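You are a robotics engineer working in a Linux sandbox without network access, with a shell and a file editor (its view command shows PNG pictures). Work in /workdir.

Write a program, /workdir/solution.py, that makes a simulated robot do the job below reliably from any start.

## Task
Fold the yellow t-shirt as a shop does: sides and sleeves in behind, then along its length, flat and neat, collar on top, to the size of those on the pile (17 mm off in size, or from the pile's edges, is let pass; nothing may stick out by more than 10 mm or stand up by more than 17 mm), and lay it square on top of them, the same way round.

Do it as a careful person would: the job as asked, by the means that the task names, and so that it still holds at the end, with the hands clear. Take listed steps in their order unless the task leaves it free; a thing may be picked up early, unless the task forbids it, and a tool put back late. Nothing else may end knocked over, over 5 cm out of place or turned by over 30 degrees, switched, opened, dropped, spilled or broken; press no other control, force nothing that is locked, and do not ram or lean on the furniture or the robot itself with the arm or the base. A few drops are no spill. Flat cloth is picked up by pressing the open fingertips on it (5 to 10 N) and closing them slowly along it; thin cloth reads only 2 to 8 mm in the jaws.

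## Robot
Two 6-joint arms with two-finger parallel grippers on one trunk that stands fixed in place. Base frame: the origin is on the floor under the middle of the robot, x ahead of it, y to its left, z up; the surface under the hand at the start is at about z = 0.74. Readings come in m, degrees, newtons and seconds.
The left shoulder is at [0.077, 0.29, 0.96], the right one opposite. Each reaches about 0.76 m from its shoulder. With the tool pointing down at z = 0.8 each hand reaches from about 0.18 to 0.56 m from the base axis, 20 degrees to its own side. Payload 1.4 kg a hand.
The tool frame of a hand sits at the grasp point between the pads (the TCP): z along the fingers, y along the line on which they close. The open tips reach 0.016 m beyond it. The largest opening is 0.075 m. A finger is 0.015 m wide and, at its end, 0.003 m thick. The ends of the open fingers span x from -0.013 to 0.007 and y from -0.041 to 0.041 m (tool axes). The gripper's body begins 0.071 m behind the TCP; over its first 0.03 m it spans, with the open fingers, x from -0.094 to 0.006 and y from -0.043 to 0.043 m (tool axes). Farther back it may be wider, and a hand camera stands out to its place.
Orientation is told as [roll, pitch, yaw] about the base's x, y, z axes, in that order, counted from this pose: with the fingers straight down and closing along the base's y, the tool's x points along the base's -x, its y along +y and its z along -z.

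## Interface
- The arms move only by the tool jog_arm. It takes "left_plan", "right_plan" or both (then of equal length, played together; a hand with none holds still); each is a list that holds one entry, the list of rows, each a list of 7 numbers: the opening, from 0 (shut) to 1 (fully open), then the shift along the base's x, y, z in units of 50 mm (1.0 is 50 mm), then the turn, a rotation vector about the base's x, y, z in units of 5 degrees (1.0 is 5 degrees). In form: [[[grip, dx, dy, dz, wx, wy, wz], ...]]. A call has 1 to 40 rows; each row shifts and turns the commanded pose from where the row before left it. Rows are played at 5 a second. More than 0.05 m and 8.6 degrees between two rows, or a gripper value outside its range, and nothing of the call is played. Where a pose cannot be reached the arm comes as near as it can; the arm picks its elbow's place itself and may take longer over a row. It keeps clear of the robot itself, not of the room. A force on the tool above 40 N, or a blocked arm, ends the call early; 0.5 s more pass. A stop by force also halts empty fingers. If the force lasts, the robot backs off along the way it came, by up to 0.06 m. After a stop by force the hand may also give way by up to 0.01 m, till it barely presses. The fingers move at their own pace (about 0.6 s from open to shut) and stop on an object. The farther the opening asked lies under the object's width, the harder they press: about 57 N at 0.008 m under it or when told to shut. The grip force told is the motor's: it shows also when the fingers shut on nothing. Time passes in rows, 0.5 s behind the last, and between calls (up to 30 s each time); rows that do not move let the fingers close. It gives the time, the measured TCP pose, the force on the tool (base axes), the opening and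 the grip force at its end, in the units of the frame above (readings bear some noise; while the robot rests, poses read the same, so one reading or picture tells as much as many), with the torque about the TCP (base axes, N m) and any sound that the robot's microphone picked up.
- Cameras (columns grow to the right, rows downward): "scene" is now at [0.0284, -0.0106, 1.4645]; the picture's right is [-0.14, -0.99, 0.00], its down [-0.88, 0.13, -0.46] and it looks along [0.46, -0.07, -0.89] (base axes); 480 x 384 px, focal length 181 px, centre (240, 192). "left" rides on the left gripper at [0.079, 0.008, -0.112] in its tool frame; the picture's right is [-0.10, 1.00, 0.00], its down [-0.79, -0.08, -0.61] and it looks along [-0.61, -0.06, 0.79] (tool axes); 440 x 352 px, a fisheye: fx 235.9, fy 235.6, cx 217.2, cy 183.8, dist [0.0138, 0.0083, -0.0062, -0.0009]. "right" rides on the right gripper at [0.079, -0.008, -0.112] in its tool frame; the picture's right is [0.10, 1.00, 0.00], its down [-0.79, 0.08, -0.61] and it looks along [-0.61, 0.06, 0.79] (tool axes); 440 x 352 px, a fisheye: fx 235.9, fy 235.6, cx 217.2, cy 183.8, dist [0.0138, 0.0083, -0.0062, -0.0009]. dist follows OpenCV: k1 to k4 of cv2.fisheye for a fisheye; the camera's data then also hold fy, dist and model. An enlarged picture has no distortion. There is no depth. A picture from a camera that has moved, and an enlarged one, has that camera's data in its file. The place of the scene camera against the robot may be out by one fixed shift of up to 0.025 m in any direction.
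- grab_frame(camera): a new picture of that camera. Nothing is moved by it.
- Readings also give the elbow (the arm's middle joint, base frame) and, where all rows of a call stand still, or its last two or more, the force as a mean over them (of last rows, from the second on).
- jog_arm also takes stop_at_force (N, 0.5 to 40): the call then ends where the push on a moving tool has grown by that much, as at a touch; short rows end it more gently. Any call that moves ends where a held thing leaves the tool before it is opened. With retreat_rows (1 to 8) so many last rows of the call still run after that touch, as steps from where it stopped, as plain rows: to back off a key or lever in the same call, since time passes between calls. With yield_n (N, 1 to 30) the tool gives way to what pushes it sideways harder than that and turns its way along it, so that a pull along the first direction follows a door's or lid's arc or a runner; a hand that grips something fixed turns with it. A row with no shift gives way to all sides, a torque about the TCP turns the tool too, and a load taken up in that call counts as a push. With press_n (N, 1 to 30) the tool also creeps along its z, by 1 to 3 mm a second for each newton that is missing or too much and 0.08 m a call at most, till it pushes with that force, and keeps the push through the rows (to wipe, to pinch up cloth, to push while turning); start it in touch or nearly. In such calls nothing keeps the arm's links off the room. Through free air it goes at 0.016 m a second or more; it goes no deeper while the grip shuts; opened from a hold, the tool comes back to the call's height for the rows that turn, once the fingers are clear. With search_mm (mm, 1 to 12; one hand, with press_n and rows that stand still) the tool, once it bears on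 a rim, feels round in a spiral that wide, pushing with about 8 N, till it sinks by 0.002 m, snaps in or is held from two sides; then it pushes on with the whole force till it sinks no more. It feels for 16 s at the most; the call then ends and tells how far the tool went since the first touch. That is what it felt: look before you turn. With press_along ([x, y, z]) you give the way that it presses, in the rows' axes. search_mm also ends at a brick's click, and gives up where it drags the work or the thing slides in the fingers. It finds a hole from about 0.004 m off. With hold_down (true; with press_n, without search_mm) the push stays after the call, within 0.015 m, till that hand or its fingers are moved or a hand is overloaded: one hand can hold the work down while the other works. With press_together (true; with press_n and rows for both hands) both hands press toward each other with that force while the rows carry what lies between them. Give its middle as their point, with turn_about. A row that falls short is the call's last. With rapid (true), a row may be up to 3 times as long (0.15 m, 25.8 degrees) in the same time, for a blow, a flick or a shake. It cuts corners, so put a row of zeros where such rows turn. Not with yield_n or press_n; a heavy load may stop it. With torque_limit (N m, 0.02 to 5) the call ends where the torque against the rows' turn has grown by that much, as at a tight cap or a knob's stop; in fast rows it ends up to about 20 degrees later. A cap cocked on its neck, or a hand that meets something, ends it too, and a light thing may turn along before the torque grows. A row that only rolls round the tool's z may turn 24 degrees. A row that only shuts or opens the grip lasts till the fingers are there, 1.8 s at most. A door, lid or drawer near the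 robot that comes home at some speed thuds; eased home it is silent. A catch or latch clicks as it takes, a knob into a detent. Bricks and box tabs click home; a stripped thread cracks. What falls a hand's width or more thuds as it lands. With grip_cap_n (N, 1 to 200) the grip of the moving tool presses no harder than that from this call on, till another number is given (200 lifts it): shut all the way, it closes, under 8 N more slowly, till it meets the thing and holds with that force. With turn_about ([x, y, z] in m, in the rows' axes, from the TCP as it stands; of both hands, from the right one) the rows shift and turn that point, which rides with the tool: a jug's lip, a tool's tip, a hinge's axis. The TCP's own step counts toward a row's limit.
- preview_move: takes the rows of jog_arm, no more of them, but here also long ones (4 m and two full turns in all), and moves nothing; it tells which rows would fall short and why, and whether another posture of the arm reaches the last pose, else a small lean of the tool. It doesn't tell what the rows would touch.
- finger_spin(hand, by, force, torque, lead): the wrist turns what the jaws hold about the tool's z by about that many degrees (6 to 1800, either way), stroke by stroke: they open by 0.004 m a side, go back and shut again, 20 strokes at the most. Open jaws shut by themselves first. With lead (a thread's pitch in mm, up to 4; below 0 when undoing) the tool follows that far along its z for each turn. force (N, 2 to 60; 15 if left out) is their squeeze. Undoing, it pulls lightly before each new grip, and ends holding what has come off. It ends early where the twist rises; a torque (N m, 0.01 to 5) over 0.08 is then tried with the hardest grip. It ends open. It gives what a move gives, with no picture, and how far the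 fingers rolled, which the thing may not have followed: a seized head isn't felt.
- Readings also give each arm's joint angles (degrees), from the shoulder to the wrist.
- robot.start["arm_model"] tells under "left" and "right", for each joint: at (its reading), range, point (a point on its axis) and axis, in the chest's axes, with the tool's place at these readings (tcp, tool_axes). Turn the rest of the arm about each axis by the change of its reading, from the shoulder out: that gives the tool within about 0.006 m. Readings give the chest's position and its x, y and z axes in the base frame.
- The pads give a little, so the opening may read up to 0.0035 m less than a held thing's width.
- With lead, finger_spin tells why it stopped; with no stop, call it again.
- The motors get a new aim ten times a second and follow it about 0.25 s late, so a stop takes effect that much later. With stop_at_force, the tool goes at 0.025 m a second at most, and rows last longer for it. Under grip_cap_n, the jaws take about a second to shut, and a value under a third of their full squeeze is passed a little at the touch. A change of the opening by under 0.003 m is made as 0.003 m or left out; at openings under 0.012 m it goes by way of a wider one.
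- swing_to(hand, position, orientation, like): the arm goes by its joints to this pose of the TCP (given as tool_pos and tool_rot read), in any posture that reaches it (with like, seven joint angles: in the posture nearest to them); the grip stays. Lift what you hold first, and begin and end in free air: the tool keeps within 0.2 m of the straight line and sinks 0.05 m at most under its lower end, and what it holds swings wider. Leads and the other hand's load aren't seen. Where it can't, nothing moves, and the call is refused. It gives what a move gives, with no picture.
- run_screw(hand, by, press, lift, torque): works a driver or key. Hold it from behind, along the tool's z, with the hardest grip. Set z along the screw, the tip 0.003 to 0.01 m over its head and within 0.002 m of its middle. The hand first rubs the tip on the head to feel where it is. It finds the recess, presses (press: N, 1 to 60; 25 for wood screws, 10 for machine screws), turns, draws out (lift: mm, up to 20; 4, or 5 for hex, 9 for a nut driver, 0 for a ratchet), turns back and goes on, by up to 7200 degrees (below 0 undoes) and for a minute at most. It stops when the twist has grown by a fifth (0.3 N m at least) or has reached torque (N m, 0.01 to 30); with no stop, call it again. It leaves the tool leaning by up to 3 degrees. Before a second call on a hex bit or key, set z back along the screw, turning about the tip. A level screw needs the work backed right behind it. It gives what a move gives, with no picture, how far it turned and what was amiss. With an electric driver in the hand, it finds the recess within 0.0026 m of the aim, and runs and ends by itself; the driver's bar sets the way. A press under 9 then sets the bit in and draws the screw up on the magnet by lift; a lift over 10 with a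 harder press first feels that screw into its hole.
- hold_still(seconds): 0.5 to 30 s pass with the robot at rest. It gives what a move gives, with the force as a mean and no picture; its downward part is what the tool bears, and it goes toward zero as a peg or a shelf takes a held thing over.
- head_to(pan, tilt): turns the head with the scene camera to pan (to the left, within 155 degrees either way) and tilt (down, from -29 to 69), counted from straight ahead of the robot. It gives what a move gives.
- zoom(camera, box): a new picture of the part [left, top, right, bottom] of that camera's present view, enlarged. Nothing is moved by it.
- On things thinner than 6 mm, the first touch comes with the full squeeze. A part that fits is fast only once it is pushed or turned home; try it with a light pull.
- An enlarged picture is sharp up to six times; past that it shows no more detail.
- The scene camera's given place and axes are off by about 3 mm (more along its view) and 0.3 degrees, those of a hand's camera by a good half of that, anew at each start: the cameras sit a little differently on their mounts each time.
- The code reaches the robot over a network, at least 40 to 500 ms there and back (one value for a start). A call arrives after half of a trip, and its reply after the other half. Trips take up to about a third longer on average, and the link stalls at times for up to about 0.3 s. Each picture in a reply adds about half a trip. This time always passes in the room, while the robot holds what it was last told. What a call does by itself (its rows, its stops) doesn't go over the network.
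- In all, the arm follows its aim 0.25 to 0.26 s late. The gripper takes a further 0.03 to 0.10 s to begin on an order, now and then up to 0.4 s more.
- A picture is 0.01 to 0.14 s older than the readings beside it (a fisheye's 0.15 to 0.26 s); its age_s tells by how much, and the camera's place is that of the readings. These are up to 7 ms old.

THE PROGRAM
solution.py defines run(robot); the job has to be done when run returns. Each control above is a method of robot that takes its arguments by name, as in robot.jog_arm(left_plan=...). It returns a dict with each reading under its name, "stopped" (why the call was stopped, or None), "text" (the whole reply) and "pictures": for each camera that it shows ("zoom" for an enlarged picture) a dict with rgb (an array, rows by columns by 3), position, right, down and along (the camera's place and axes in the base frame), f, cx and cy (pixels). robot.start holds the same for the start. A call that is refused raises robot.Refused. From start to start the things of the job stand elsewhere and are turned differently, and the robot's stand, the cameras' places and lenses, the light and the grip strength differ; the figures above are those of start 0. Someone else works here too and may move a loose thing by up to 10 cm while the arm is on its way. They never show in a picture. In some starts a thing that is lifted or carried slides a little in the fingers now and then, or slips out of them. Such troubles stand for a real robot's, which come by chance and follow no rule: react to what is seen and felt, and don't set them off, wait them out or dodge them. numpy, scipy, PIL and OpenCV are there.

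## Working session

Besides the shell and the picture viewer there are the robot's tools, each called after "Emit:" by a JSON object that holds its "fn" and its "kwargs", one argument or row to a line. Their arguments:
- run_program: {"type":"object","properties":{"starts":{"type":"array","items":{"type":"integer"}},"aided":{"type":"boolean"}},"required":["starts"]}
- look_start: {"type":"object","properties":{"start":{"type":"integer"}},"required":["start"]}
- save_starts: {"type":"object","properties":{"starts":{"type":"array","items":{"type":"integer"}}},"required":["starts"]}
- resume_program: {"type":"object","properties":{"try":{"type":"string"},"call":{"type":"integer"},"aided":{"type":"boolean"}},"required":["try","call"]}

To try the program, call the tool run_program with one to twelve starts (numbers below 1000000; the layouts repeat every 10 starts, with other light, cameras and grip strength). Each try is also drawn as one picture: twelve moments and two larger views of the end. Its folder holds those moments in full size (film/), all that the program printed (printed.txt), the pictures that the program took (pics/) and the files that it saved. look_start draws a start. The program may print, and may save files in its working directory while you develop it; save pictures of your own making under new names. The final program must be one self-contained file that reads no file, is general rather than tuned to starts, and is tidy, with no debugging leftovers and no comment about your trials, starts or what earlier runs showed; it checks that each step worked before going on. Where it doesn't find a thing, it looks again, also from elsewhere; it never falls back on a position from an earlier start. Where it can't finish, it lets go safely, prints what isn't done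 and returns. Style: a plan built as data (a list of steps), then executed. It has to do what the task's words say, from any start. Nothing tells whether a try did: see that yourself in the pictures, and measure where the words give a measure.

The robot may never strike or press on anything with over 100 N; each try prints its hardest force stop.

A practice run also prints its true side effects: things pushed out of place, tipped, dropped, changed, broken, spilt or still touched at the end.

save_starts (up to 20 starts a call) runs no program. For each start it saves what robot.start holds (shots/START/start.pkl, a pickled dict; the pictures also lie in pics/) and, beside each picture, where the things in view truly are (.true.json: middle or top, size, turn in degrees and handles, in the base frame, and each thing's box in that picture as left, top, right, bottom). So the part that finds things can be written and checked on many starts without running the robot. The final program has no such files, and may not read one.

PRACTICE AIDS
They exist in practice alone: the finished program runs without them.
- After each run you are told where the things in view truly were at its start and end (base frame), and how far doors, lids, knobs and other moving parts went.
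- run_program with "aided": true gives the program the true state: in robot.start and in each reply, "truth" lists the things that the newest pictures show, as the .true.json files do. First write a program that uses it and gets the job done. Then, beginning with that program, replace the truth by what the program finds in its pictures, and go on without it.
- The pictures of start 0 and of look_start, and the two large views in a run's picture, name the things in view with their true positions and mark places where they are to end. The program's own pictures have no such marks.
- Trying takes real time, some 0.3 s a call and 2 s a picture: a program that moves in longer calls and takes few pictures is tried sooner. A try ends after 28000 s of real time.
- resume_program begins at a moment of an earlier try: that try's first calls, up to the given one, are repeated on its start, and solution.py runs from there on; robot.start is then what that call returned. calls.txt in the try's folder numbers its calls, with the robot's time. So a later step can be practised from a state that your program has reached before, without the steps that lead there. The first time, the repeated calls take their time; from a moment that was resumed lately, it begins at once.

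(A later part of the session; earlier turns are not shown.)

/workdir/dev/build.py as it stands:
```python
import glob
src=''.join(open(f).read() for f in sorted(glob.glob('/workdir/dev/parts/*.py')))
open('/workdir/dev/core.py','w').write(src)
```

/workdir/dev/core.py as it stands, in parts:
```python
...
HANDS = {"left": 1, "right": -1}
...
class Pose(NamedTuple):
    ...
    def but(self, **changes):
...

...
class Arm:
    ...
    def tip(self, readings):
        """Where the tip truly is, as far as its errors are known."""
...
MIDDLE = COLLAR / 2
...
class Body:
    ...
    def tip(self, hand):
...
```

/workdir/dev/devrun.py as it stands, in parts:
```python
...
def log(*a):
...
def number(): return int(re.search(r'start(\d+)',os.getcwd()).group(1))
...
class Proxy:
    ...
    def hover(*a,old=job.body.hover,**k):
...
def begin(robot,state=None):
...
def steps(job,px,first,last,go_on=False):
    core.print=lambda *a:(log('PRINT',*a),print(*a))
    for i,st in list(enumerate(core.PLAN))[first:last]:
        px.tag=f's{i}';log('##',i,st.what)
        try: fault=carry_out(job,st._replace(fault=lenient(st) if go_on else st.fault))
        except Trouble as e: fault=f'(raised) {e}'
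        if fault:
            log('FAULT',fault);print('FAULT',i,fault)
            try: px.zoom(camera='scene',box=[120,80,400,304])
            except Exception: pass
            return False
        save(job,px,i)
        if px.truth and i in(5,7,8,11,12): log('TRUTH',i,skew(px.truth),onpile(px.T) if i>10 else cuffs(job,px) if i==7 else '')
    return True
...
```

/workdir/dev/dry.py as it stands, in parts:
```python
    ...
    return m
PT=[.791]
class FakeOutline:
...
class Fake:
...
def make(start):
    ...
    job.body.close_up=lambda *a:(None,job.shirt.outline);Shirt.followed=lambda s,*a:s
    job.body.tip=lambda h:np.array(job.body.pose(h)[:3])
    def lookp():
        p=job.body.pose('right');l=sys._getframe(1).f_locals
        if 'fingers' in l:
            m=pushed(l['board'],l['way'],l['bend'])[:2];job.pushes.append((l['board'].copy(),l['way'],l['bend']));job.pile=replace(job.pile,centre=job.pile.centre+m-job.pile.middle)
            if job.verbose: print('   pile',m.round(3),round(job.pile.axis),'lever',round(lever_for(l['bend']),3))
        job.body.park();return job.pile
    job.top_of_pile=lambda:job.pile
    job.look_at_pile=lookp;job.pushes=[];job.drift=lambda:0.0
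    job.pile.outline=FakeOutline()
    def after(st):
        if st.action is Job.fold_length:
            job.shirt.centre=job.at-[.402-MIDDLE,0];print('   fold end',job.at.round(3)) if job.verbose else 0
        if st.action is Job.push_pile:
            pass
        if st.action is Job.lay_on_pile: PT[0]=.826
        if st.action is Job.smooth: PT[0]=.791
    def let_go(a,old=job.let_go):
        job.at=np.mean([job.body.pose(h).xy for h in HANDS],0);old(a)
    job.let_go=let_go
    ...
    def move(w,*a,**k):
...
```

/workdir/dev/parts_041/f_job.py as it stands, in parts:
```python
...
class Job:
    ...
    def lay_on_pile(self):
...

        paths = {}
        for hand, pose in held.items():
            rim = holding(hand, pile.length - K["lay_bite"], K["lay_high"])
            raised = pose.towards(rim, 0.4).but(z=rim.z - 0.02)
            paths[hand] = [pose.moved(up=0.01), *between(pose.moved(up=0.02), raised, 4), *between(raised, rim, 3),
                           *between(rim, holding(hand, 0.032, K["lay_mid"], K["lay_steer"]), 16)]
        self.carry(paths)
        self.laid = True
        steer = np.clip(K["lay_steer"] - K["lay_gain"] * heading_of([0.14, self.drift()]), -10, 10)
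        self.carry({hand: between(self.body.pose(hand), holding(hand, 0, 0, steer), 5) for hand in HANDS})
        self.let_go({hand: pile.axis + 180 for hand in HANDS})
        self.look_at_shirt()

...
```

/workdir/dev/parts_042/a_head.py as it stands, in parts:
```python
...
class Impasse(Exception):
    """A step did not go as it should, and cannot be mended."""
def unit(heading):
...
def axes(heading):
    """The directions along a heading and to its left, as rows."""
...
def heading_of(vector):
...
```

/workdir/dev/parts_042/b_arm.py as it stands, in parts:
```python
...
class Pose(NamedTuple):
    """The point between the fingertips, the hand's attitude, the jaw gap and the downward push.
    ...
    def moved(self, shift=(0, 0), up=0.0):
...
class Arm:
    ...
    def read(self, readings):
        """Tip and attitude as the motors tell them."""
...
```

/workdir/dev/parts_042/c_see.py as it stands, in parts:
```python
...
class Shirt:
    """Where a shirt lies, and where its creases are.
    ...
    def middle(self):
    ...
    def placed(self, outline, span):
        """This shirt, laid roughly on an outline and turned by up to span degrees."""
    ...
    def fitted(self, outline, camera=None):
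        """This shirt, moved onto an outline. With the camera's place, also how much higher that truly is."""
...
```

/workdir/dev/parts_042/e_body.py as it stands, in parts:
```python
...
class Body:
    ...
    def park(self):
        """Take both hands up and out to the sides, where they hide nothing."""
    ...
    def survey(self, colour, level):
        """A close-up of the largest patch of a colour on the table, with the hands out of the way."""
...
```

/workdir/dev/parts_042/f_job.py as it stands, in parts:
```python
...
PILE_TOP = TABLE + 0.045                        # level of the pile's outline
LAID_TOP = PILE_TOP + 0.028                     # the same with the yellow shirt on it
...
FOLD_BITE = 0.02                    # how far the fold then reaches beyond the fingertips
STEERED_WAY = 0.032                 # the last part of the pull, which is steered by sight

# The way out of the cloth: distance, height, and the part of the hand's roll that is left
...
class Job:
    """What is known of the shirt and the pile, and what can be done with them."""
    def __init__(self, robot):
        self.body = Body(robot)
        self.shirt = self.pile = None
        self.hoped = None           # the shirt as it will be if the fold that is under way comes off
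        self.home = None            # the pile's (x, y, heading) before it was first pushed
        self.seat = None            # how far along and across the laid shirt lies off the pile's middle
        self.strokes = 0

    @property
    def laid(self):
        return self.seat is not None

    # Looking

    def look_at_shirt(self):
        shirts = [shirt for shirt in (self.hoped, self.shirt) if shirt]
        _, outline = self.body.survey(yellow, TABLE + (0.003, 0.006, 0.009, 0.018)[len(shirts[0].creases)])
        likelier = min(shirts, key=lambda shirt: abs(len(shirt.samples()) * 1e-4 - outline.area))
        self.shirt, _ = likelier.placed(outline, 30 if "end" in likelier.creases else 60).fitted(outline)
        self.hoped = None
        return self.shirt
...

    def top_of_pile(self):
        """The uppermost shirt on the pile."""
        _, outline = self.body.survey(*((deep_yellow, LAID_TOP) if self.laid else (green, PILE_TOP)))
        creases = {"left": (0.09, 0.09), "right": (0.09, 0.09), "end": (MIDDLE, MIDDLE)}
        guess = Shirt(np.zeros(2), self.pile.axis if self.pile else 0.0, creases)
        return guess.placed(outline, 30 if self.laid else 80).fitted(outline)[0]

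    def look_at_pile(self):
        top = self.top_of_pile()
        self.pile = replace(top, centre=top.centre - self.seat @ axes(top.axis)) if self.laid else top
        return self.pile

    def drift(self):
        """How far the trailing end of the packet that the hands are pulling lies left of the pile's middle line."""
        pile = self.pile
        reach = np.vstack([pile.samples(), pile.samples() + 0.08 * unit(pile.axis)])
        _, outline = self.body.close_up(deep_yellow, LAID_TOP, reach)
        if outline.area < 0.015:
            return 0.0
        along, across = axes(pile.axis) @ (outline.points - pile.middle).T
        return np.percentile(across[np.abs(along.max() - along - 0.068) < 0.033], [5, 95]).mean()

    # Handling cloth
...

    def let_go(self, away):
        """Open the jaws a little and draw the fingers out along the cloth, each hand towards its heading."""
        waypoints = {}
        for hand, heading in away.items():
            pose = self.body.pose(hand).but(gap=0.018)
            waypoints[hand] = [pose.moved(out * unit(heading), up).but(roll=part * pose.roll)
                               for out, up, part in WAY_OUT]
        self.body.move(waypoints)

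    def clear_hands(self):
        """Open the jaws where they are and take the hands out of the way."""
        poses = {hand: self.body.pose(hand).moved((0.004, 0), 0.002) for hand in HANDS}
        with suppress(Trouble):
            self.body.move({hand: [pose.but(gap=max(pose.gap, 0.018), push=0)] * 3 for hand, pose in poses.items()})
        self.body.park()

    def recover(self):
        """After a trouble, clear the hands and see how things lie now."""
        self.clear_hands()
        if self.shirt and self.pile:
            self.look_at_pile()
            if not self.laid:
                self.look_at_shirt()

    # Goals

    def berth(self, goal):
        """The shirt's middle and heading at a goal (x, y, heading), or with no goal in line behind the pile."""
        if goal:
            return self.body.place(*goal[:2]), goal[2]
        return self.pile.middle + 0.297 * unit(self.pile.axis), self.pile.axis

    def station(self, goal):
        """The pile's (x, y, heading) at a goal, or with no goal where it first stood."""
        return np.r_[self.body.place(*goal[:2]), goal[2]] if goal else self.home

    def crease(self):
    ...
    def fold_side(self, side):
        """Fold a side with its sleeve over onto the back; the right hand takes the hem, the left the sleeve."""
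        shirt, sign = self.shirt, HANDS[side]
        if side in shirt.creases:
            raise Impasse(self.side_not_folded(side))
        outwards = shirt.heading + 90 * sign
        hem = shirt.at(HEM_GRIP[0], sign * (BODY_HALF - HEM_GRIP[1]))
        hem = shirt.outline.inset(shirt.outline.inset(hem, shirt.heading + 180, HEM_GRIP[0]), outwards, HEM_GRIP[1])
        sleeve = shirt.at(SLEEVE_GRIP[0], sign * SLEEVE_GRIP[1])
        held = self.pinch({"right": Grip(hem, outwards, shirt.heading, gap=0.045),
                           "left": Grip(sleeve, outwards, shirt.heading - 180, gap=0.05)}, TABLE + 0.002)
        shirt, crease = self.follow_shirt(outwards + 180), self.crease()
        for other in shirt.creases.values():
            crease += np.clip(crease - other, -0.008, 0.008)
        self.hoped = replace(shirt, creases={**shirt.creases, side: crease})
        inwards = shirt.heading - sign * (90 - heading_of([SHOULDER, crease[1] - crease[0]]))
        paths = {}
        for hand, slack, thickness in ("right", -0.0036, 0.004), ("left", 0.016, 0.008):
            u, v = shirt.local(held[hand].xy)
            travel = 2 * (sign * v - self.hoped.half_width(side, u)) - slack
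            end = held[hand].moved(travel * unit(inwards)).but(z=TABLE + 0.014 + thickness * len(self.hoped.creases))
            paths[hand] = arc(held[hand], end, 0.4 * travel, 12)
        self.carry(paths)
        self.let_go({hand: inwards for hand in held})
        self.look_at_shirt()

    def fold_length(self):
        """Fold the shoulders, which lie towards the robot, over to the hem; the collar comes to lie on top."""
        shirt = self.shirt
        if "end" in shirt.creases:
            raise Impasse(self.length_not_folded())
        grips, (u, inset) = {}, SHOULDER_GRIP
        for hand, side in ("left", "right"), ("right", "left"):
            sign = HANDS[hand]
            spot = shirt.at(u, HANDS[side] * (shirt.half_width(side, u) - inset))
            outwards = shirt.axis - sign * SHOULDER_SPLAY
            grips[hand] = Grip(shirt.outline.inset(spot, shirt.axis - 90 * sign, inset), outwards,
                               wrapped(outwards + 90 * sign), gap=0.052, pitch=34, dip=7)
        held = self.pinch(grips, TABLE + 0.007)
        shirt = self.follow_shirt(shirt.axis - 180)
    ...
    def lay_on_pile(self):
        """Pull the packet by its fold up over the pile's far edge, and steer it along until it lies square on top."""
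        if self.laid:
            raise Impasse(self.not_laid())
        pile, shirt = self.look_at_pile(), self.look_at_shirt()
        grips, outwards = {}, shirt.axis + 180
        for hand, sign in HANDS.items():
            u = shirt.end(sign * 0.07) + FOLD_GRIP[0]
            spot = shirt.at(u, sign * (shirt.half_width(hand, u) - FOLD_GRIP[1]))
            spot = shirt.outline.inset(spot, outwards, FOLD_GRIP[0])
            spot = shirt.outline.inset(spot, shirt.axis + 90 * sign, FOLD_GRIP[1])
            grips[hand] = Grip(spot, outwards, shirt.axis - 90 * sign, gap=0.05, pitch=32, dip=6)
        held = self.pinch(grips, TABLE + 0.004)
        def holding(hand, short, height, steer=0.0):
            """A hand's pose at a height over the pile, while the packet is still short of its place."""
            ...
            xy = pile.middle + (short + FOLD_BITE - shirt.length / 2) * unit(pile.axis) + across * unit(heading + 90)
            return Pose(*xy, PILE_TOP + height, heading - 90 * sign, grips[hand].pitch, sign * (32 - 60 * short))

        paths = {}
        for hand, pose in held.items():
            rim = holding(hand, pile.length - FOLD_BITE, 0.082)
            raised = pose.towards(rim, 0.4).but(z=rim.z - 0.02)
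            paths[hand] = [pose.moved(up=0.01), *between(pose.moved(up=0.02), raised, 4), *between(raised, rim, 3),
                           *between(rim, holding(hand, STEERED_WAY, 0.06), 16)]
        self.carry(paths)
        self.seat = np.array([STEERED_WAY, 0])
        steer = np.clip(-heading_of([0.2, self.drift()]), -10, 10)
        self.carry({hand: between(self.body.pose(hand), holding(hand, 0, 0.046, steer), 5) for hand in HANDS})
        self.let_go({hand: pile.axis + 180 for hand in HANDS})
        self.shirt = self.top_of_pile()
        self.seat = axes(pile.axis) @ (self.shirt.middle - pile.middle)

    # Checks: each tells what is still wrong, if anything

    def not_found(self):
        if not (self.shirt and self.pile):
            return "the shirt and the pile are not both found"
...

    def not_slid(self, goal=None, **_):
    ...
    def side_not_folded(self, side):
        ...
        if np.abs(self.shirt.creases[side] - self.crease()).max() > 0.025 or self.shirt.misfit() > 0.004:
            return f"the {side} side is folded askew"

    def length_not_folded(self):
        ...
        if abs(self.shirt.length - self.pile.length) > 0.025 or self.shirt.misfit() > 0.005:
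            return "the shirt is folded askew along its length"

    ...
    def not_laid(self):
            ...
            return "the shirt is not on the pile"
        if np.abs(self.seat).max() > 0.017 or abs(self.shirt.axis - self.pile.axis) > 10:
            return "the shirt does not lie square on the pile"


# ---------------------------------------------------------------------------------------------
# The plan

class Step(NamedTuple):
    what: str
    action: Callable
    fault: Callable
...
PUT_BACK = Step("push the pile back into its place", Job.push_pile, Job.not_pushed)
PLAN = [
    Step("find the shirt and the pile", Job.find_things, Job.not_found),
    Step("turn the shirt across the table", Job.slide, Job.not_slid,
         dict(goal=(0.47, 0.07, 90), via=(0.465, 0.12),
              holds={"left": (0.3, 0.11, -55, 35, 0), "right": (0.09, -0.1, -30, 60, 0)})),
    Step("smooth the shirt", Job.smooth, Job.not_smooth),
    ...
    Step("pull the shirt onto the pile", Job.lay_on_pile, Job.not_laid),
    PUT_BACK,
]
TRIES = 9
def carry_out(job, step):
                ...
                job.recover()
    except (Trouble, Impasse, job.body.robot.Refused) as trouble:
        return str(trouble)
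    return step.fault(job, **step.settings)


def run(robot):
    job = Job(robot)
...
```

View /workdir/dev/m.png

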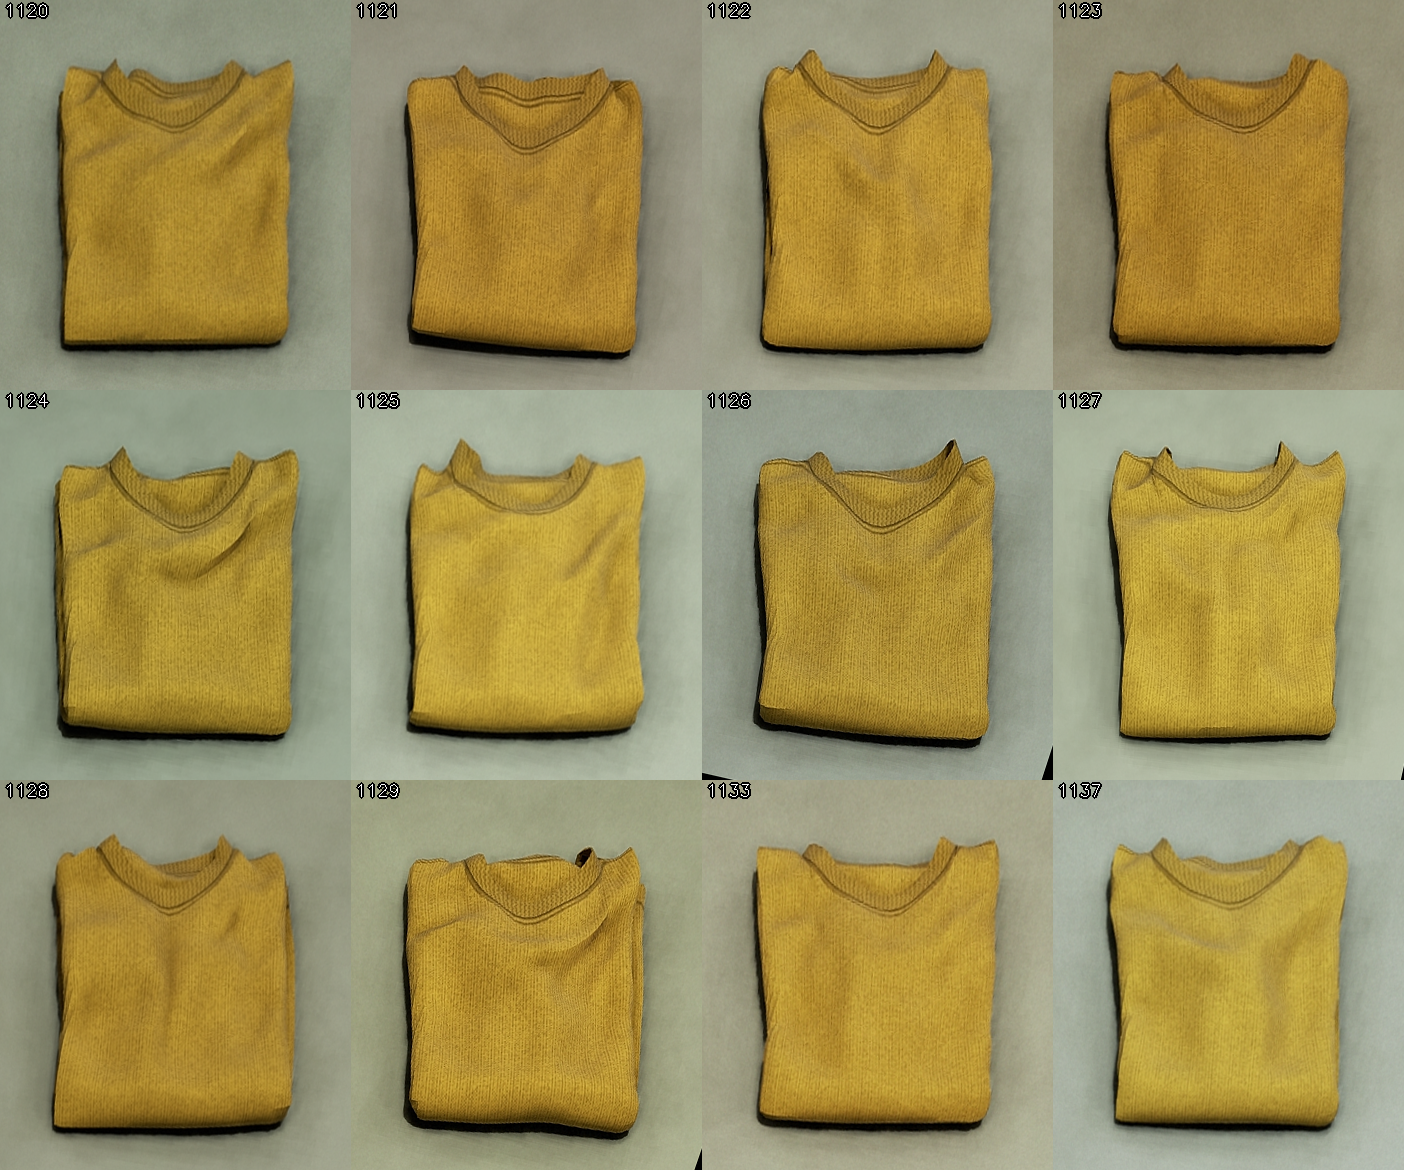

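```bash
cd /workdir; python - <<'E'
def sub(p,pairs):
    s=open(p).read()
    for a,b in pairs:
        assert s.count(a)==1,(a,s.count(a));s=s.replace(a,b)
    open(p,'w').write(s)
sub('dev/parts/f_job.py',[
('''    def let_go(self, away):
        """Open the jaws a little and draw the fingers out along the cloth, each hand towards its heading."""
''','''    def let_go(self, away, gap=0.018):
        """Open the jaws and draw the fingers out along the cloth, each hand towards its heading."""
'''),
('pose = self.body.pose(hand).but(gap=0.018)','pose = self.body.pose(hand).but(gap=gap)'),
('''    def clear_hands(self):
''','''    def pat(self, spots):
        """Pat the shirt on the pile flat with shut hands, at pairs of spots (along, across) from the pile's middle."""
        pile, waypoints = self.pile, {}
        for hand, sign in HANDS.items():
            poses = [Pose(*pile.middle + np.array([along, sign * across]) @ axes(pile.axis), PILE_TOP + 0.022,
                          pile.axis - 90 * sign, pitch=32) for along, across in spots]
            waypoints[hand] = [poses[0].moved(up=0.07)]
            for pose in poses:
                waypoints[hand] += [pose.moved(up=0.04), pose.moved(up=0.025), pose.moved(up=0.01),
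                                    *[pose.but(push=3.0)] * 2, pose.moved(up=0.01), pose.moved(up=0.04)]
        self.body.move(waypoints)

    def clear_hands(self):
'''),
('holding(hand, STEERED_WAY, 0.06), 16)]','holding(hand, STEERED_WAY, 0.06, STEER), 16)]'),
('''        steer = np.clip(-heading_of([0.2, self.drift()]), -10, 10)
''','''        steer = np.clip(STEER - heading_of([0.09, self.drift()]), -9, 9)
'''),
('''        self.let_go({hand: pile.axis + 180 for hand in HANDS})
''','''        self.let_go({hand: pile.axis + 180 for hand in HANDS}, gap=0.038)
        self.pat(PATS)
'''),
('''STEERED_WAY = 0.032                 # the last part of the pull, which is steered by sight
''','''STEER = 1.3                         # the hands' turn to the left, against the trailing end's drift to the right
STEERED_WAY = 0.032                 # the last part of the pull, which is steered by sight
PATS = (-0.085, 0.06), (-0.03, 0.058), (0.025, 0.058), (0.07, 0.062)
'''),
])
E
python dev/build.py; awk 'length>120{print FILENAME": "FNR": "length}' dev/parts/*.py; sed -i 's/job.drift=lambda:0.0/job.drift=lambda:DR[0]/; s/^PT=\[.791\]/PT=[.791];DR=[0.0]/' dev/dry.py; for d in -.02 .02; do python dev/dry.py 'range(10)' "DR[0]=$d" 2>&1 | grep 'pull the'; done; python dev/dry.py '[5]' | sed -n '/pull the/,/push the pile back/p' | head -12
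cat > solution.py <<'E'
import sys; sys.path.insert(0,'/workdir/dev')
from devrun import *
def run(robot):
    job,px=begin(robot);n=number();b=job.body
    def top(tag):
        t=px.tag;px.tag='p';px.zoom(camera='scene',box=[175,150,315,262]);px.tag=t
        y=px.truth;log('PAT',tag,y['top_z'],y['centre'],[c[2] for c in y['corners']],'tips',[round(b.tip(h)[2],3) for h in HANDS])
    def pat(spots,old=job.pat):
        top('released')
        for s in (spots if n%2 else spots[::-1]): old([s]);top(s)
        p=job.pile
        b.move({'left':[b.pose('left').moved(.1*unit(p.axis+90),.03)]})
        for a in(.03,-.03):
            q=Pose(*p.middle+a*unit(p.axis),PILE_TOP+.022,p.axis+90,32)
            b.move({'right':[q.moved(up=.06),q.moved(up=.04),q.moved(up=.025),q.moved(up=.01),q.but(push=3),q.but(push=3),q.moved(up=.01),q.moved(up=.05)]});top(('mid',a))
    job.pat=pat
    steps(job,px,0,13,go_on=True)
E
```

```text
pull the shirt onto the pile 171
     hover        n= 18 rlean=-7@14
     pinch        n= 17 lpile=20@12 rpile=15@12 rtable=35@14 rlean=-6@14
     carry        n= 24 lpile=31@0 rpile=24@0 rlean=-6@0
     carry        n=  5 lplate=25@4
Traceback (most recent call last):
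  File "/workdir/dev/dry.py", line 107, in <module>
    st.action(job,**st.settings)
    ~~~~~~~~~^^^^^^^^^^^^^^^^^^^
  File "/workdir/dev/core.py", line 1062, in lay_on_pile
    self.let_go({hand: pile.axis + 180 for hand in HANDS}, gap=0.038)
    ~~~~~~~~~~~^^^^^^^^^^^^^^^^^^^^^^^^^^^^^^^^^^^^^^^^^^^^^^^^^^^^^^
TypeError: make.<locals>.let_go() got an unexpected keyword argument 'gap'
```

```bash
cd /workdir; sed -i 's/def let_go(a,old=job.let_go):/def let_go(a,old=job.let_go,**k):/; s/for h in HANDS\],0);old(a)/for h in HANDS],0);old(a,**k)/' dev/dry.py; for d in -.02 .02; do python dev/dry.py 'range(10)' "DR[0]=$d" 2>&1 | grep 'pull the'; done; python dev/dry.py '[5]' | sed -n '/pull the/,/push the pile back/p' | head -12; grep -n "def lenient" -A7 dev/devrun.py
```

```text
pull the shirt onto the pile : lplate=4#0 lpile=20#0 rpile=15#5 rtable=35#5 rlean=-7#5
pull the shirt onto the pile : lplate=30#1 lpile=20#0 rplate=23#1 rpile=15#5 rtable=35#5 rlean=-7#5
pull the shirt onto the pile 171
     hover        n= 18 rlean=-7@14
     pinch        n= 17 lpile=20@12 rpile=15@12 rtable=35@14 rlean=-6@14
     carry        n= 24 lpile=31@0 rpile=24@0 rlean=-6@0
     carry        n=  5 lplate=25@4
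     let_go       n=  8 lplate=19@4
     pat          n= 33 
push the pile back into its place 197
pull the shirt onto the pile : lplate=19#5 lpile=20#5 rpile=15#5 rtable=35#5 rlean=-7#5
push the pile back into its place : rpile=24#5 rlean=-7#5
92:def lenient(st):
93-    def f(job,**k):
94-        r=st.fault(job,**k)
95-        if r and ('askew' in r or 'square' in r): log('IGNORED',r);return None
96-        return r
97-    return f
98-def closeups(job,px,names=('let_go',)):
99-    for name in names:
```

```bash
cd /workdir; python - <<'E'
def sub(p,pairs):
    s=open(p).read()
    for a,b in pairs:
        assert s.count(a)==1,(a,s.count(a));s=s.replace(a,b)
    open(p,'w').write(s)
p='dev/parts/f_job.py';s=open(p).read()
def cut(a,b):
    i=s.index(a);return s[i:s.index(b,i)]
sub(p,[
(cut('        self.seat = None ','    # Looking'),'''        self.seat = None            # how far along and across the laid shirt lies off the pile's middle
        self.strokes = 0
        self.laid = self.patted = False

'''),
(cut('    def top_of_pile','    def drift'),'''    def look_at_pile(self):
        """Once the shirt hides the pile, the first look tells how it sits, and later ones where both have gone."""
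        _, outline = self.body.survey(*((deep_yellow, LAID_TOP) if self.laid else (green, PILE_TOP)))
        creases = {"left": (0.09, 0.09), "right": (0.09, 0.09), "end": (MIDDLE, MIDDLE)}
        guess = Shirt(np.zeros(2), self.pile.axis if self.pile else 0.0, creases)
        top, _ = guess.placed(outline, 30 if self.laid else 80).fitted(outline)
        if not self.laid:
            self.pile = top
        elif self.seat is None:
            self.shirt, self.seat = top, axes(self.pile.axis) @ (top.middle - self.pile.middle)
        else:
            self.pile = replace(top, centre=top.centre - self.seat @ axes(top.axis))
        return self.pile

'''),
(cut('    def pat(self','    def clear_hands'),''),
('''        if side in shirt.creases:
            raise Impasse(self.side_not_folded(side))
''',''),
('''        if "end" in shirt.creases:
            raise Impasse(self.length_not_folded())
''',''),
('''        if self.laid:
            raise Impasse(self.not_laid())
''',''),
('        self.seat = np.array([STEERED_WAY, 0])\n','        self.laid = True\n'),
(cut('        self.pat(PATS)','    # Checks'),'''        self.look_at_pile()

    def pat(self, spots):
        """Pat the laid shirt with shut hands, at pairs of spots (along, across) from its middle."""
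        shirt = self.shirt
        poses = {hand: [Pose(*shirt.middle + np.array([along, sign * across]) @ axes(shirt.axis), PILE_TOP + 0.022,
                             shirt.axis - 90 * sign, pitch=32) for along, across in spots]
                 for hand, sign in HANDS.items()}
        self.body.hover({hand: poses[hand][0] for hand in HANDS}, shirt.outline, 0.06)
        self.seat = None
        self.body.move({hand: [pose.moved(up=up).but(push=0 if up else 3.0) for pose in poses[hand]
                               for up in (0.04, 0.025, 0.01, 0, 0, 0.01, 0.04)] for hand in HANDS})
        self.patted = True
        self.look_at_pile()

'''),
('    # Checks: each tells what is still wrong, if anything\n','    # Checks: each tells what is still to be done, if anything, and raises an Impasse for what cannot be mended\n'),
('return f"the {side} side is folded askew"','raise Impasse(f"the {side} side is folded askew")'),
('return "the shirt is folded askew along its length"','raise Impasse("the shirt is folded askew along its length")'),
(cut('        if np.abs(self.seat).max()','\n\n# ----'),'''        if np.abs(self.seat).max() > 0.017 or abs(self.shirt.axis - self.pile.axis) > 10:
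            raise Impasse("the shirt does not lie square on the pile")

    def not_patted(self, **_):
        if not self.patted:
            return "the shirt is not patted flat"
        if max(abs(self.shirt.length - self.pile.length), abs(self.shirt.width - self.pile.width)) > 0.017:
            raise Impasse("the shirt is not of the pile's size")
        return self.not_laid()
'''),
('PATS = (-0.085, 0.06), (-0.03, 0.058), (0.025, 0.058), (0.07, 0.062)\n',''),
('''    PUT_BACK,
]''','''    Step("pat the shirt flat", Job.pat, Job.not_patted,
         dict(spots=[(-0.085, 0.06), (-0.03, 0.058), (0.025, 0.058), (0.07, 0.062)])),
    PUT_BACK,
]'''),
('''    except (Trouble, Impasse, job.body.robot.Refused) as trouble:
        return str(trouble)
    return step.fault(job, **step.settings)
''','''        return step.fault(job, **step.settings)
    except (Trouble, Impasse, job.body.robot.Refused) as trouble:
        return str(trouble)
'''),
])
sub('dev/devrun.py',[('''        r=st.fault(job,**k)
        if r and ('askew' in r or 'square' in r): log('IGNORED',r);return None
        return r
''','''        try: return st.fault(job,**k)
        except Impasse as e: log('IGNORED',e)
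'''),("i in(5,7,8,11,12)","i in(5,7,8,11,12,13)")])
sub('dev/dry.py',[("    job.top_of_pile=lambda:job.pile\n",""),("        job.body.park();return job.pile\n","        if job.laid and job.seat is None: job.seat=np.zeros(2);job.shirt=job.pile\n        job.body.park();return job.pile\n")])
E
python dev/build.py; awk 'length>120{print FILENAME": "FNR": "length}' dev/parts/*.py;  python dev/dry.py 'range(10)' 2>&1 | tail -4
cat > solution.py <<'E'
import sys; sys.path.insert(0,'/workdir/dev')
from devrun import *
def run(robot):
    job,px=begin(robot);n=number();b=job.body
    def top(tag):
        t=px.tag;px.tag='p';px.zoom(camera='scene',box=[175,150,315,262]);px.tag=t
        y=px.truth;log('PAT',tag,y['top_z'],y['centre'],[c[2] for c in y['corners']])
    def pat(job,spots):
        s=job.shirt;top('released')
        def pats(P):
            b.move({h:[p.moved(up=u).but(push=0 if u else 3.) for u in(.04,.025,.01,0,0,.01,.04)] for h,p in P.items()})
        pose=lambda a,c,sg:Pose(*s.middle+np.array([a,sg*c])@axes(s.axis),PILE_TOP+.022,s.axis-90*sg,32)
        spots=spots if n%2 else spots[::-1]
        b.hover({h:pose(*spots[0],sg) for h,sg in HANDS.items()},s.outline,.06)
        for sp in spots: pats({h:pose(*sp,sg) for h,sg in HANDS.items()});top(sp)
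        b.move({'left':[b.pose('left').moved(.1*unit(s.axis+90),.03)]})
        for a in(.03,-.03): pats({'right':pose(a,0,-1)});top(('mid',a))
        job.seat=None;job.patted=True;job.look_at_pile()
    core.PLAN[12]=core.PLAN[12]._replace(action=pat)
    steps(job,px,0,14,go_on=True)
E
```

```text
pull the shirt onto the pile : lplate=18#2 lpile=20#0 rpile=15#5 rtable=35#5 rlean=-7#5
pat the shirt flat : 
push the pile back into its place : rpile=24#5 rJ6=6#9 rlean=-11#7
time 242.9
```

Emit:
{"fn": "run_program", "kwargs": {
  "starts": [1140,1141,1142,1143,1144,1145,1146,1147,1148,1149,1158,1151],
  "aided": true
}}

```text
start 1140: the program ran to its end; ended at 270 s after 140 calls; force stops 0; side effects: none; picture: runs/046_start1140/film.png
truly, at the start (base frame, m): yellow t-shirt middle [0.549, -0.022, 0.742], its own corners (two of the hem, then the upper outer ends) [[0.32, -0.191, 0.742], [0.316, 0.142, 0.742], [0.661, 0.232, 0.743], [0.667, -0.273, 0.743]], the middle of its top edge [0.752, -0.019, 0.742], 100% lying open
truly, at the end (base frame, m): yellow t-shirt middle [0.466, -0.411, 0.803], its own corners (two of the hem, then the upper outer ends) [[0.553, -0.365, 0.801], [0.56, -0.383, 0.8], [0.474, -0.462, 0.8], [0.459, -0.353, 0.8]], the middle of its top edge [0.567, -0.376, 0.801], 26% lying open; folded green t-shirt middle [0.47, -0.411, 0.78], turned -69.0 degrees; folded blue t-shirt middle [0.483, -0.401, 0.759], turned -72.0 degrees; linen board middle [0.48, -0.406, 0.744], turned -70.0 degrees

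start 1141: the program ran to its end; ended at 289 s after 150 calls; force stops 0; side effects: none; picture: runs/046_start1141/film.png
truly, at the start (base frame, m): yellow t-shirt middle [0.525, 0.045, 0.742], its own corners (two of the hem, then the upper outer ends) [[0.255, -0.048, 0.742], [0.351, 0.271, 0.742], [0.707, 0.254, 0.743], [0.563, -0.229, 0.743]], the middle of its top edge [0.719, -0.013, 0.742], 100% lying open; folded green t-shirt middle [0.436, -0.369, 0.78], turned -77.0 degrees; folded blue t-shirt middle [0.446, -0.356, 0.759], turned -79.0 degrees; linen board middle [0.44, -0.363, 0.744], turned -78.0 degrees
truly, at the end (base frame, m): yellow t-shirt middle [0.441, -0.365, 0.803], its own corners (two of the hem, then the upper outer ends) [[0.545, -0.313, 0.805], [0.552, -0.348, 0.809], [0.433, -0.405, 0.799], [0.422, -0.32, 0.799]], the middle of its top edge [0.534, -0.345, 0.798], 27% lying open; folded green t-shirt middle [0.45, -0.362, 0.78], turned -77.0 degrees; folded blue t-shirt middle [0.461, -0.35, 0.759], turned -80.0 degrees; linen board middle [0.454, -0.357, 0.744], turned -78.0 degrees

start 1142: the program ran to its end; ended at 267 s after 148 calls; force stops 0; side effects: none; picture: runs/046_start1142/film.png
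truly, at the start (base frame, m): yellow t-shirt middle [0.525, 0.061, 0.742], its own corners (two of the hem, then the upper outer ends) [[0.25, -0.014, 0.742], [0.366, 0.298, 0.742], [0.721, 0.257, 0.743], [0.544, -0.216, 0.743]], the middle of its top edge [0.715, -0.01, 0.742], 100% lying open
truly, at the end (base frame, m): yellow t-shirt middle [0.496, -0.436, 0.803], its own corners (two of the hem, then the upper outer ends) [[0.571, -0.377, 0.801], [0.572, -0.407, 0.799], [0.522, -0.473, 0.8], [0.471, -0.365, 0.799]], the middle of its top edge [0.593, -0.381, 0.793], 27% lying open; folded green t-shirt middle [0.506, -0.433, 0.78], turned -65.0 degrees; folded blue t-shirt middle [0.515, -0.426, 0.759], turned -67.0 degrees; linen board middle [0.511, -0.425, 0.744], turned -66.0 degrees

start 1143: the program ran to its end; ended at 295 s after 140 calls; force stops 0; side effects: none; picture: runs/046_start1143/film.png
truly, at the start (base frame, m): yellow t-shirt middle [0.497, 0.123, 0.742], its own corners (two of the hem, then the upper outer ends) [[0.274, -0.055, 0.742], [0.257, 0.278, 0.742], [0.599, 0.381, 0.743], [0.625, -0.123, 0.743]], the middle of its top edge [0.7, 0.134, 0.742], 100% lying open; folded green t-shirt middle [0.45, -0.359, 0.78], turned -103.0 degrees; folded blue t-shirt middle [0.46, -0.36, 0.759], turned -105.0 degrees; linen board middle [0.456, -0.356, 0.744], turned -104.0 degrees
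truly, at the end (base frame, m): yellow t-shirt middle [0.449, -0.357, 0.802], its own corners (two of the hem, then the upper outer ends) [[0.55, -0.366, 0.801], [0.547, -0.4, 0.801], [0.432, -0.413, 0.8], [0.485, -0.312, 0.799]], the middle of its top edge [0.553, -0.381, 0.798], 27% lying open; folded green t-shirt middle [0.451, -0.357, 0.78], turned -100.0 degrees; folded blue t-shirt middle [0.466, -0.36, 0.759], turned -103.0 degrees; linen board middle [0.464, -0.351, 0.744], turned -101.0 degrees

start 1144: the program ran to its end; ended at 259 s after 152 calls; force stops 0; side effects: none; picture: runs/046_start1144/film.png
truly, at the start (base frame, m): yellow t-shirt middle [0.497, 0.01, 0.742], its own corners (two of the hem, then the upper outer ends) [[0.29, -0.186, 0.742], [0.245, 0.144, 0.742], [0.577, 0.275, 0.743], [0.645, -0.225, 0.743]], the middle of its top edge [0.698, 0.037, 0.742], 100% lying open; folded green t-shirt middle [0.469, -0.4, 0.78], turned -98.0 degrees; folded blue t-shirt middle [0.479, -0.404, 0.759], turned -100.0 degrees; linen board middle [0.475, -0.396, 0.744], turned -99.0 degrees
truly, at the end (base frame, m): yellow t-shirt middle [0.457, -0.384, 0.802], its own corners (two of the hem, then the upper outer ends) [[0.557, -0.399, 0.801], [0.556, -0.424, 0.801], [0.435, -0.435, 0.8], [0.47, -0.357, 0.8]], the middle of its top edge [0.559, -0.4, 0.804], 26% lying open; folded green t-shirt middle [0.46, -0.385, 0.78], turned -99.0 degrees; folded blue t-shirt middle [0.477, -0.389, 0.759], turned -101.0 degrees; linen board middle [0.473, -0.386, 0.744], turned -97.0 degrees

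start 1145: the program ran to its end; ended at 246 s after 141 calls; force stops 0; side effects: none; picture: runs/046_start1145/film.png
truly, at the start (base frame, m): yellow t-shirt middle [0.465, 0.05, 0.742], its own corners (two of the hem, then the upper outer ends) [[0.186, -0.008, 0.742], [0.32, 0.296, 0.742], [0.671, 0.235, 0.743], [0.468, -0.227, 0.743]], the middle of its top edge [0.65, -0.031, 0.742], 100% lying open; folded green t-shirt middle [0.433, -0.383, 0.78], turned -89.0 degrees; folded blue t-shirt middle [0.443, -0.379, 0.759], turned -91.0 degrees; linen board middle [0.438, -0.378, 0.744], turned -90.0 degrees
truly, at the end (base frame, m): yellow t-shirt middle [0.43, -0.379, 0.802], its own corners (two of the hem, then the upper outer ends) [[0.513, -0.358, 0.8], [0.523, -0.387, 0.8], [0.435, -0.419, 0.8], [0.446, -0.324, 0.802]], the middle of its top edge [0.542, -0.369, 0.792], 27% lying open; folded green t-shirt middle [0.432, -0.378, 0.78], turned -86.0 degrees; folded blue t-shirt middle [0.453, -0.371, 0.759], turned -89.0 degrees; linen board middle [0.447, -0.377, 0.744], turned -87.0 degrees

start 1146: the program ran to its end; ended at 252 s after 149 calls; force stops 0; side effects: none; picture: runs/046_start1146/film.png
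truly, at the start (base frame, m): yellow t-shirt middle [0.473, 0.041, 0.742], its own corners (two of the hem, then the upper outer ends) [[0.267, -0.157, 0.742], [0.22, 0.173, 0.742], [0.551, 0.307, 0.743], [0.622, -0.193, 0.743]], the middle of its top edge [0.674, 0.069, 0.742], 100% lying open; folded green t-shirt middle [0.513, -0.392, 0.78], turned -93.0 degrees; folded blue t-shirt middle [0.523, -0.392, 0.759], turned -96.0 degrees; linen board middle [0.518, -0.388, 0.744], turned -94.0 degrees
truly, at the end (base frame, m): yellow t-shirt middle [0.519, -0.381, 0.802], its own corners (two of the hem, then the upper outer ends) [[0.617, -0.372, 0.8], [0.623, -0.388, 0.8], [0.516, -0.445, 0.8], [0.48, -0.298, 0.789]], the middle of its top edge [0.623, -0.367, 0.802], 27% lying open; folded green t-shirt middle [0.536, -0.38, 0.78], turned -84.0 degrees; folded blue t-shirt middle [0.549, -0.373, 0.759], turned -87.0 degrees; linen board middle [0.542, -0.379, 0.744], turned -86.0 degrees
While trying to push the pile back into its place: something has been moved.

start 1147: the program ran to its end; ended at 346 s after 174 calls; force stops 0; side effects: none; picture: runs/046_start1147/film.png
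truly, at the start (base frame, m): yellow t-shirt middle [0.481, 0.055, 0.742], its own corners (two of the hem, then the upper outer ends) [[0.239, -0.095, 0.742], [0.262, 0.237, 0.742], [0.613, 0.298, 0.743], [0.578, -0.205, 0.743]], the middle of its top edge [0.683, 0.04, 0.742], 100% lying open; folded green t-shirt middle [0.473, -0.44, 0.78], turned -120.0 degrees; folded blue t-shirt middle [0.482, -0.436, 0.759], turned -122.0 degrees; linen board middle [0.48, -0.438, 0.744], turned -121.0 degrees
truly, at the end (base frame, m): yellow t-shirt middle [0.483, -0.422, 0.803], its own corners (two of the hem, then the upper outer ends) [[0.563, -0.437, 0.799], [0.551, -0.458, 0.803], [0.475, -0.462, 0.799], [0.518, -0.431, 0.796]], the middle of its top edge [0.585, -0.463, 0.786], 27% lying open; folded green t-shirt middle [0.478, -0.415, 0.78], turned -114.0 degrees; folded blue t-shirt middle [0.498, -0.417, 0.759], turned -117.0 degrees; linen board middle [0.498, -0.423, 0.744], turned -115.0 degrees

start 1148: the program ran to its end; ended at 277 s after 140 calls; force stops 0; side effects: none; picture: runs/046_start1148/film.png
truly, at the start (base frame, m): yellow t-shirt middle [0.513, 0.041, 0.742], its own corners (two of the hem, then the upper outer ends) [[0.239, -0.039, 0.742], [0.35, 0.275, 0.742], [0.705, 0.24, 0.743], [0.537, -0.235, 0.743]], the middle of its top edge [0.704, -0.027, 0.742], 100% lying open; folded green t-shirt middle [0.412, -0.434, 0.78], turned -89.0 degrees; folded blue t-shirt middle [0.422, -0.43, 0.759], turned -92.0 degrees; linen board middle [0.417, -0.429, 0.744], turned -91.0 degrees
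truly, at the end (base frame, m): yellow t-shirt middle [0.42, -0.439, 0.803], its own corners (two of the hem, then the upper outer ends) [[0.514, -0.426, 0.803], [0.509, -0.462, 0.8], [0.439, -0.478, 0.799], [0.423, -0.367, 0.799]], the middle of its top edge [0.528, -0.436, 0.797], 27% lying open; folded green t-shirt middle [0.433, -0.434, 0.78], turned -91.0 degrees; folded blue t-shirt middle [0.443, -0.432, 0.759], turned -94.0 degrees; linen board middle [0.439, -0.43, 0.744], turned -92.0 degrees

start 1149: the program ran to its end; ended at 295 s after 151 calls; force stops 0; side effects: none; picture: runs/046_start1149/film.png
truly, at the start (base frame, m): yellow t-shirt middle [0.549, 0.052, 0.742], its own corners (two of the hem, then the upper outer ends) [[0.401, -0.193, 0.742], [0.27, 0.113, 0.742], [0.555, 0.329, 0.743], [0.753, -0.135, 0.743]], the middle of its top edge [0.735, 0.131, 0.742], 100% lying open; folded green t-shirt middle [0.514, -0.449, 0.78], turned -63.0 degrees; folded blue t-shirt middle [0.52, -0.445, 0.759], turned -65.0 degrees
truly, at the end (base frame, m): yellow t-shirt middle [0.521, -0.448, 0.802], its own corners (two of the hem, then the upper outer ends) [[0.602, -0.397, 0.8], [0.62, -0.431, 0.801], [0.527, -0.506, 0.8], [0.528, -0.38, 0.799]], the middle of its top edge [0.622, -0.41, 0.795], 27% lying open; folded green t-shirt middle [0.524, -0.446, 0.78], turned -65.0 degrees; folded blue t-shirt middle [0.535, -0.438, 0.759], turned -67.0 degrees; linen board middle [0.532, -0.437, 0.744], turned -66.0 degrees

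start 1158: the program ran to its end; ended at 302 s after 158 calls; force stops 0; side effects: none; picture: runs/046_start1158/film.png
truly, at the start (base frame, m): yellow t-shirt middle [0.513, 0.041, 0.742], its own corners (two of the hem, then the upper outer ends) [[0.239, -0.039, 0.742], [0.35, 0.275, 0.742], [0.705, 0.241, 0.743], [0.537, -0.235, 0.743]], the middle of its top edge [0.704, -0.026, 0.742], 100% lying open; folded green t-shirt middle [0.412, -0.434, 0.78], turned -89.0 degrees; folded blue t-shirt middle [0.422, -0.43, 0.759], turned -92.0 degrees; linen board middle [0.417, -0.429, 0.744], turned -91.0 degrees
truly, at the end (base frame, m): yellow t-shirt middle [0.414, -0.43, 0.802], its own corners (two of the hem, then the upper outer ends) [[0.505, -0.404, 0.804], [0.503, -0.437, 0.8], [0.428, -0.478, 0.799], [0.414, -0.345, 0.802]], the middle of its top edge [0.523, -0.417, 0.792], 27% lying open; folded green t-shirt middle [0.422, -0.433, 0.78], turned -89.0 degrees; folded blue t-shirt middle [0.437, -0.429, 0.759], turned -92.0 degrees; linen board middle [0.433, -0.428, 0.744], turned -90.0 degrees

start 1151: the program ran to its end; ended at 293 s after 156 calls; force stops 0; side effects: none; picture: runs/046_start1151/film.png
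truly, at the start (base frame, m): yellow t-shirt middle [0.525, 0.045, 0.742], its own corners (two of the hem, then the upper outer ends) [[0.255, -0.048, 0.742], [0.35, 0.271, 0.742], [0.707, 0.255, 0.743], [0.563, -0.229, 0.743]], the middle of its top edge [0.719, -0.012, 0.742], 100% lying open; folded green t-shirt middle [0.436, -0.368, 0.78], turned -77.0 degrees; folded blue t-shirt middle [0.447, -0.356, 0.759], turned -79.0 degrees; linen board middle [0.44, -0.363, 0.744], turned -78.0 degrees
truly, at the end (base frame, m): yellow t-shirt middle [0.442, -0.372, 0.803], its own corners (two of the hem, then the upper outer ends) [[0.542, -0.338, 0.804], [0.551, -0.377, 0.801], [0.436, -0.423, 0.8], [0.427, -0.357, 0.8]], the middle of its top edge [0.539, -0.357, 0.808], 27% lying open; folded green t-shirt middle [0.454, -0.37, 0.78], turned -76.0 degrees; folded blue t-shirt middle [0.466, -0.357, 0.759], turned -79.0 degrees; linen board middle [0.459, -0.363, 0.744], turned -78.0 degrees
```

```bash
cd /workdir; for d in runs/046*; do echo "${d: -4} $(grep -h '^PAT' $d/log.txt | sed -E 's/^PAT (.*) (0\.8[0-9]*) \[0.*/\2/' | tr '\n' ' ') $(grep -h 'drift\|IGNORED\|PRINT' $d/log.txt | tr '\n' ' ')"; grep -h 'TRUTH 7' $d/log.txt | sed 's/.*cuffs=/     cuffs=/'; done; python dev/after.py laid 'runs/046*'
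```

```text
1140 0.823 0.823 0.823 0.822 0.822 0.822 0.823    100 drift 3.8 
     cuffs=[[-20.8, -48.9], [5.1, 54.8]] neck=[102.   -3.7] hem=[86.2  1.7] top=0.776
1141 0.825 0.824 0.823 0.822 0.822 0.824 0.823    109 drift 2.3 
     cuffs=[[-34.1, -37.8], [-19.4, 46.4]] neck=[ 92.9 -12.3] hem=[98.5  3.3] top=0.778
1142 0.824 0.824 0.824 0.823 0.82 0.82 0.819    108 drift -7.6 
     cuffs=[[-3.2, -44.9], [-1.0, 73.1]] neck=[109.2   5. ] hem=[74.1  4.5] top=0.776
1143 0.823 0.823 0.821 0.821 0.821 0.822 0.821    100 drift 2.9 
     cuffs=[[-16.0, -57.6], [23.7, 45.1]] neck=[105.7  -4.3] hem=[ 91.7 -11.9] top=0.774
1144 0.824 0.824 0.824 0.822 0.821 0.823 0.823    110 drift 3.1 
     cuffs=[[-18.1, -50.9], [3.1, 28.9]] neck=[105.6   2.2] hem=[97.3 -9.8] top=0.781
1145 0.824 0.823 0.824 0.822 0.821 0.822 0.822    101 drift -3.4 
     cuffs=[[-5.0, -34.4], [21.4, 48.9]] neck=[107.   -2.6] hem=[82.  -2.4] top=0.78
1146 0.827 0.826 0.826 0.825 0.825 0.825 0.825    100 drift 12.4 PRINT While trying to push the pile back into its place: something has been moved. 
     cuffs=[[-21.1, -58.1], [-32.2, 89.1]] neck=[104.7   1.7] hem=[ 92.2 -10.4] top=0.781
1147 0.824 0.824 0.823 0.823 0.822 0.822 0.822    117 drift -5.8 
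     cuffs=[[-1.5, -39.5], [31.1, 4.1]] neck=[104.1   6.1] hem=[70.5 -0.9] top=0.785
1148 0.823 0.823 0.823 0.822 0.821 0.822 0.821    100 drift -0.2 
     cuffs=[[9.9, -38.0], [-2.9, 68.7]] neck=[94.1  4.9] hem=[83.  -6.6] top=0.777
1149 0.823 0.822 0.821 0.821 0.821 0.821 0.821    110 drift 6.9 
     cuffs=[[-28.9, -52.8], [28.0, 54.8]] neck=[104.3  -6.6] hem=[83.7 -9.2] top=0.777
1151 0.828 0.825 0.823 0.823 0.823 0.823 0.823    108 drift -3.3 
     cuffs=[[-24.9, -55.1], [-23.5, 22.0]] neck=[100.2 -14.8] hem=[ 94.9 -11.9] top=0.779
1158 0.827 0.824 0.824 0.823 0.823 0.823 0.823    117 drift -4.3 
     cuffs=[[-3.6, -45.6], [-6.3, 80.8]] neck=[99.9 12.5] hem=[76.3  3.8] top=0.78
046 1140 edges n/f/r/l [ 1. -7. -1.  2.] LW [214. 185.] seat [-2.  0. -0.] before LW [225. 180. 220.] at [312.  14.   2.]
046 1141 edges n/f/r/l [ 4. -1. -7.  4.] LW [217. 191.] seat [ 4. -2. -0.] before LW [224. 185. 222.] at [311.  16.  -1.]
046 1142 edges n/f/r/l [-3. -7.  0.  3.] LW [219. 184.] seat [-3.  1. -0.] before LW [228. 178. 221.] at [312.   6.  -3.]
046 1143 edges n/f/r/l [ 1. -2. -4.  2.] LW [219. 186.] seat [ 0. -1. -0.] before LW [227. 185. 221.] at [305.  21.   2.]
046 1144 edges n/f/r/l [-0. -8. -4.  1.] LW [213. 187.] seat [-4.  0. -1.] before LW [227. 183. 224.] at [300.   5.  -0.]
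046 1145 edges n/f/r/l [-3. -7. -3.  2.] LW [216. 186.] seat [-2. -2.  1.] before LW [234. 179. 223.] at [315.  -1.   1.]
046 1146 edges n/f/r/l [ -2. -11.  -2.   8.] LW [216. 195.] seat [-5. -0.  2.] before LW [227. 190. 220.] at [310. -10.  -1.]
046 1147 edges n/f/r/l [ 1. -9. -4.  2.] LW [212. 187.] seat [-5. -2.  1.] before LW [224. 185. 222.] at [317.  -1.  -1.]
046 1148 edges n/f/r/l [-1. -7. -3.  7.] LW [216. 192.] seat [-4. -1.  2.] before LW [221. 186. 218.] at [302.  20.   1.]
046 1149 edges n/f/r/l [ 1. -9. -3.  2.] LW [213. 187.] seat [ 1. -1. -0.] before LW [226. 187. 219.] at [296.   3.  -2.]
046 1151 edges n/f/r/l [ 5. -5. -5.  3.] LW [214. 189.] seat [ 1. -3.  2.] before LW [217. 184. 220.] at [309.   5.   2.]
046 1158 edges n/f/r/l [ -5. -10.  -2.   5.] LW [214. 186.] seat [-5. -1.  2.] before LW [229. 184. 226.] at [298.   4.  -4.]
[ -0.1  -6.9  -3.2   3.4 215.2 188.1  -2.   -1.    0.7 225.9 183.9 221.2 307.2   6.9  -0.3]
[2.8 2.9 1.7 2.1 2.3 3.1 2.7 1.  1.2 4.  3.3 2.1 6.7 8.9 2. ]
```

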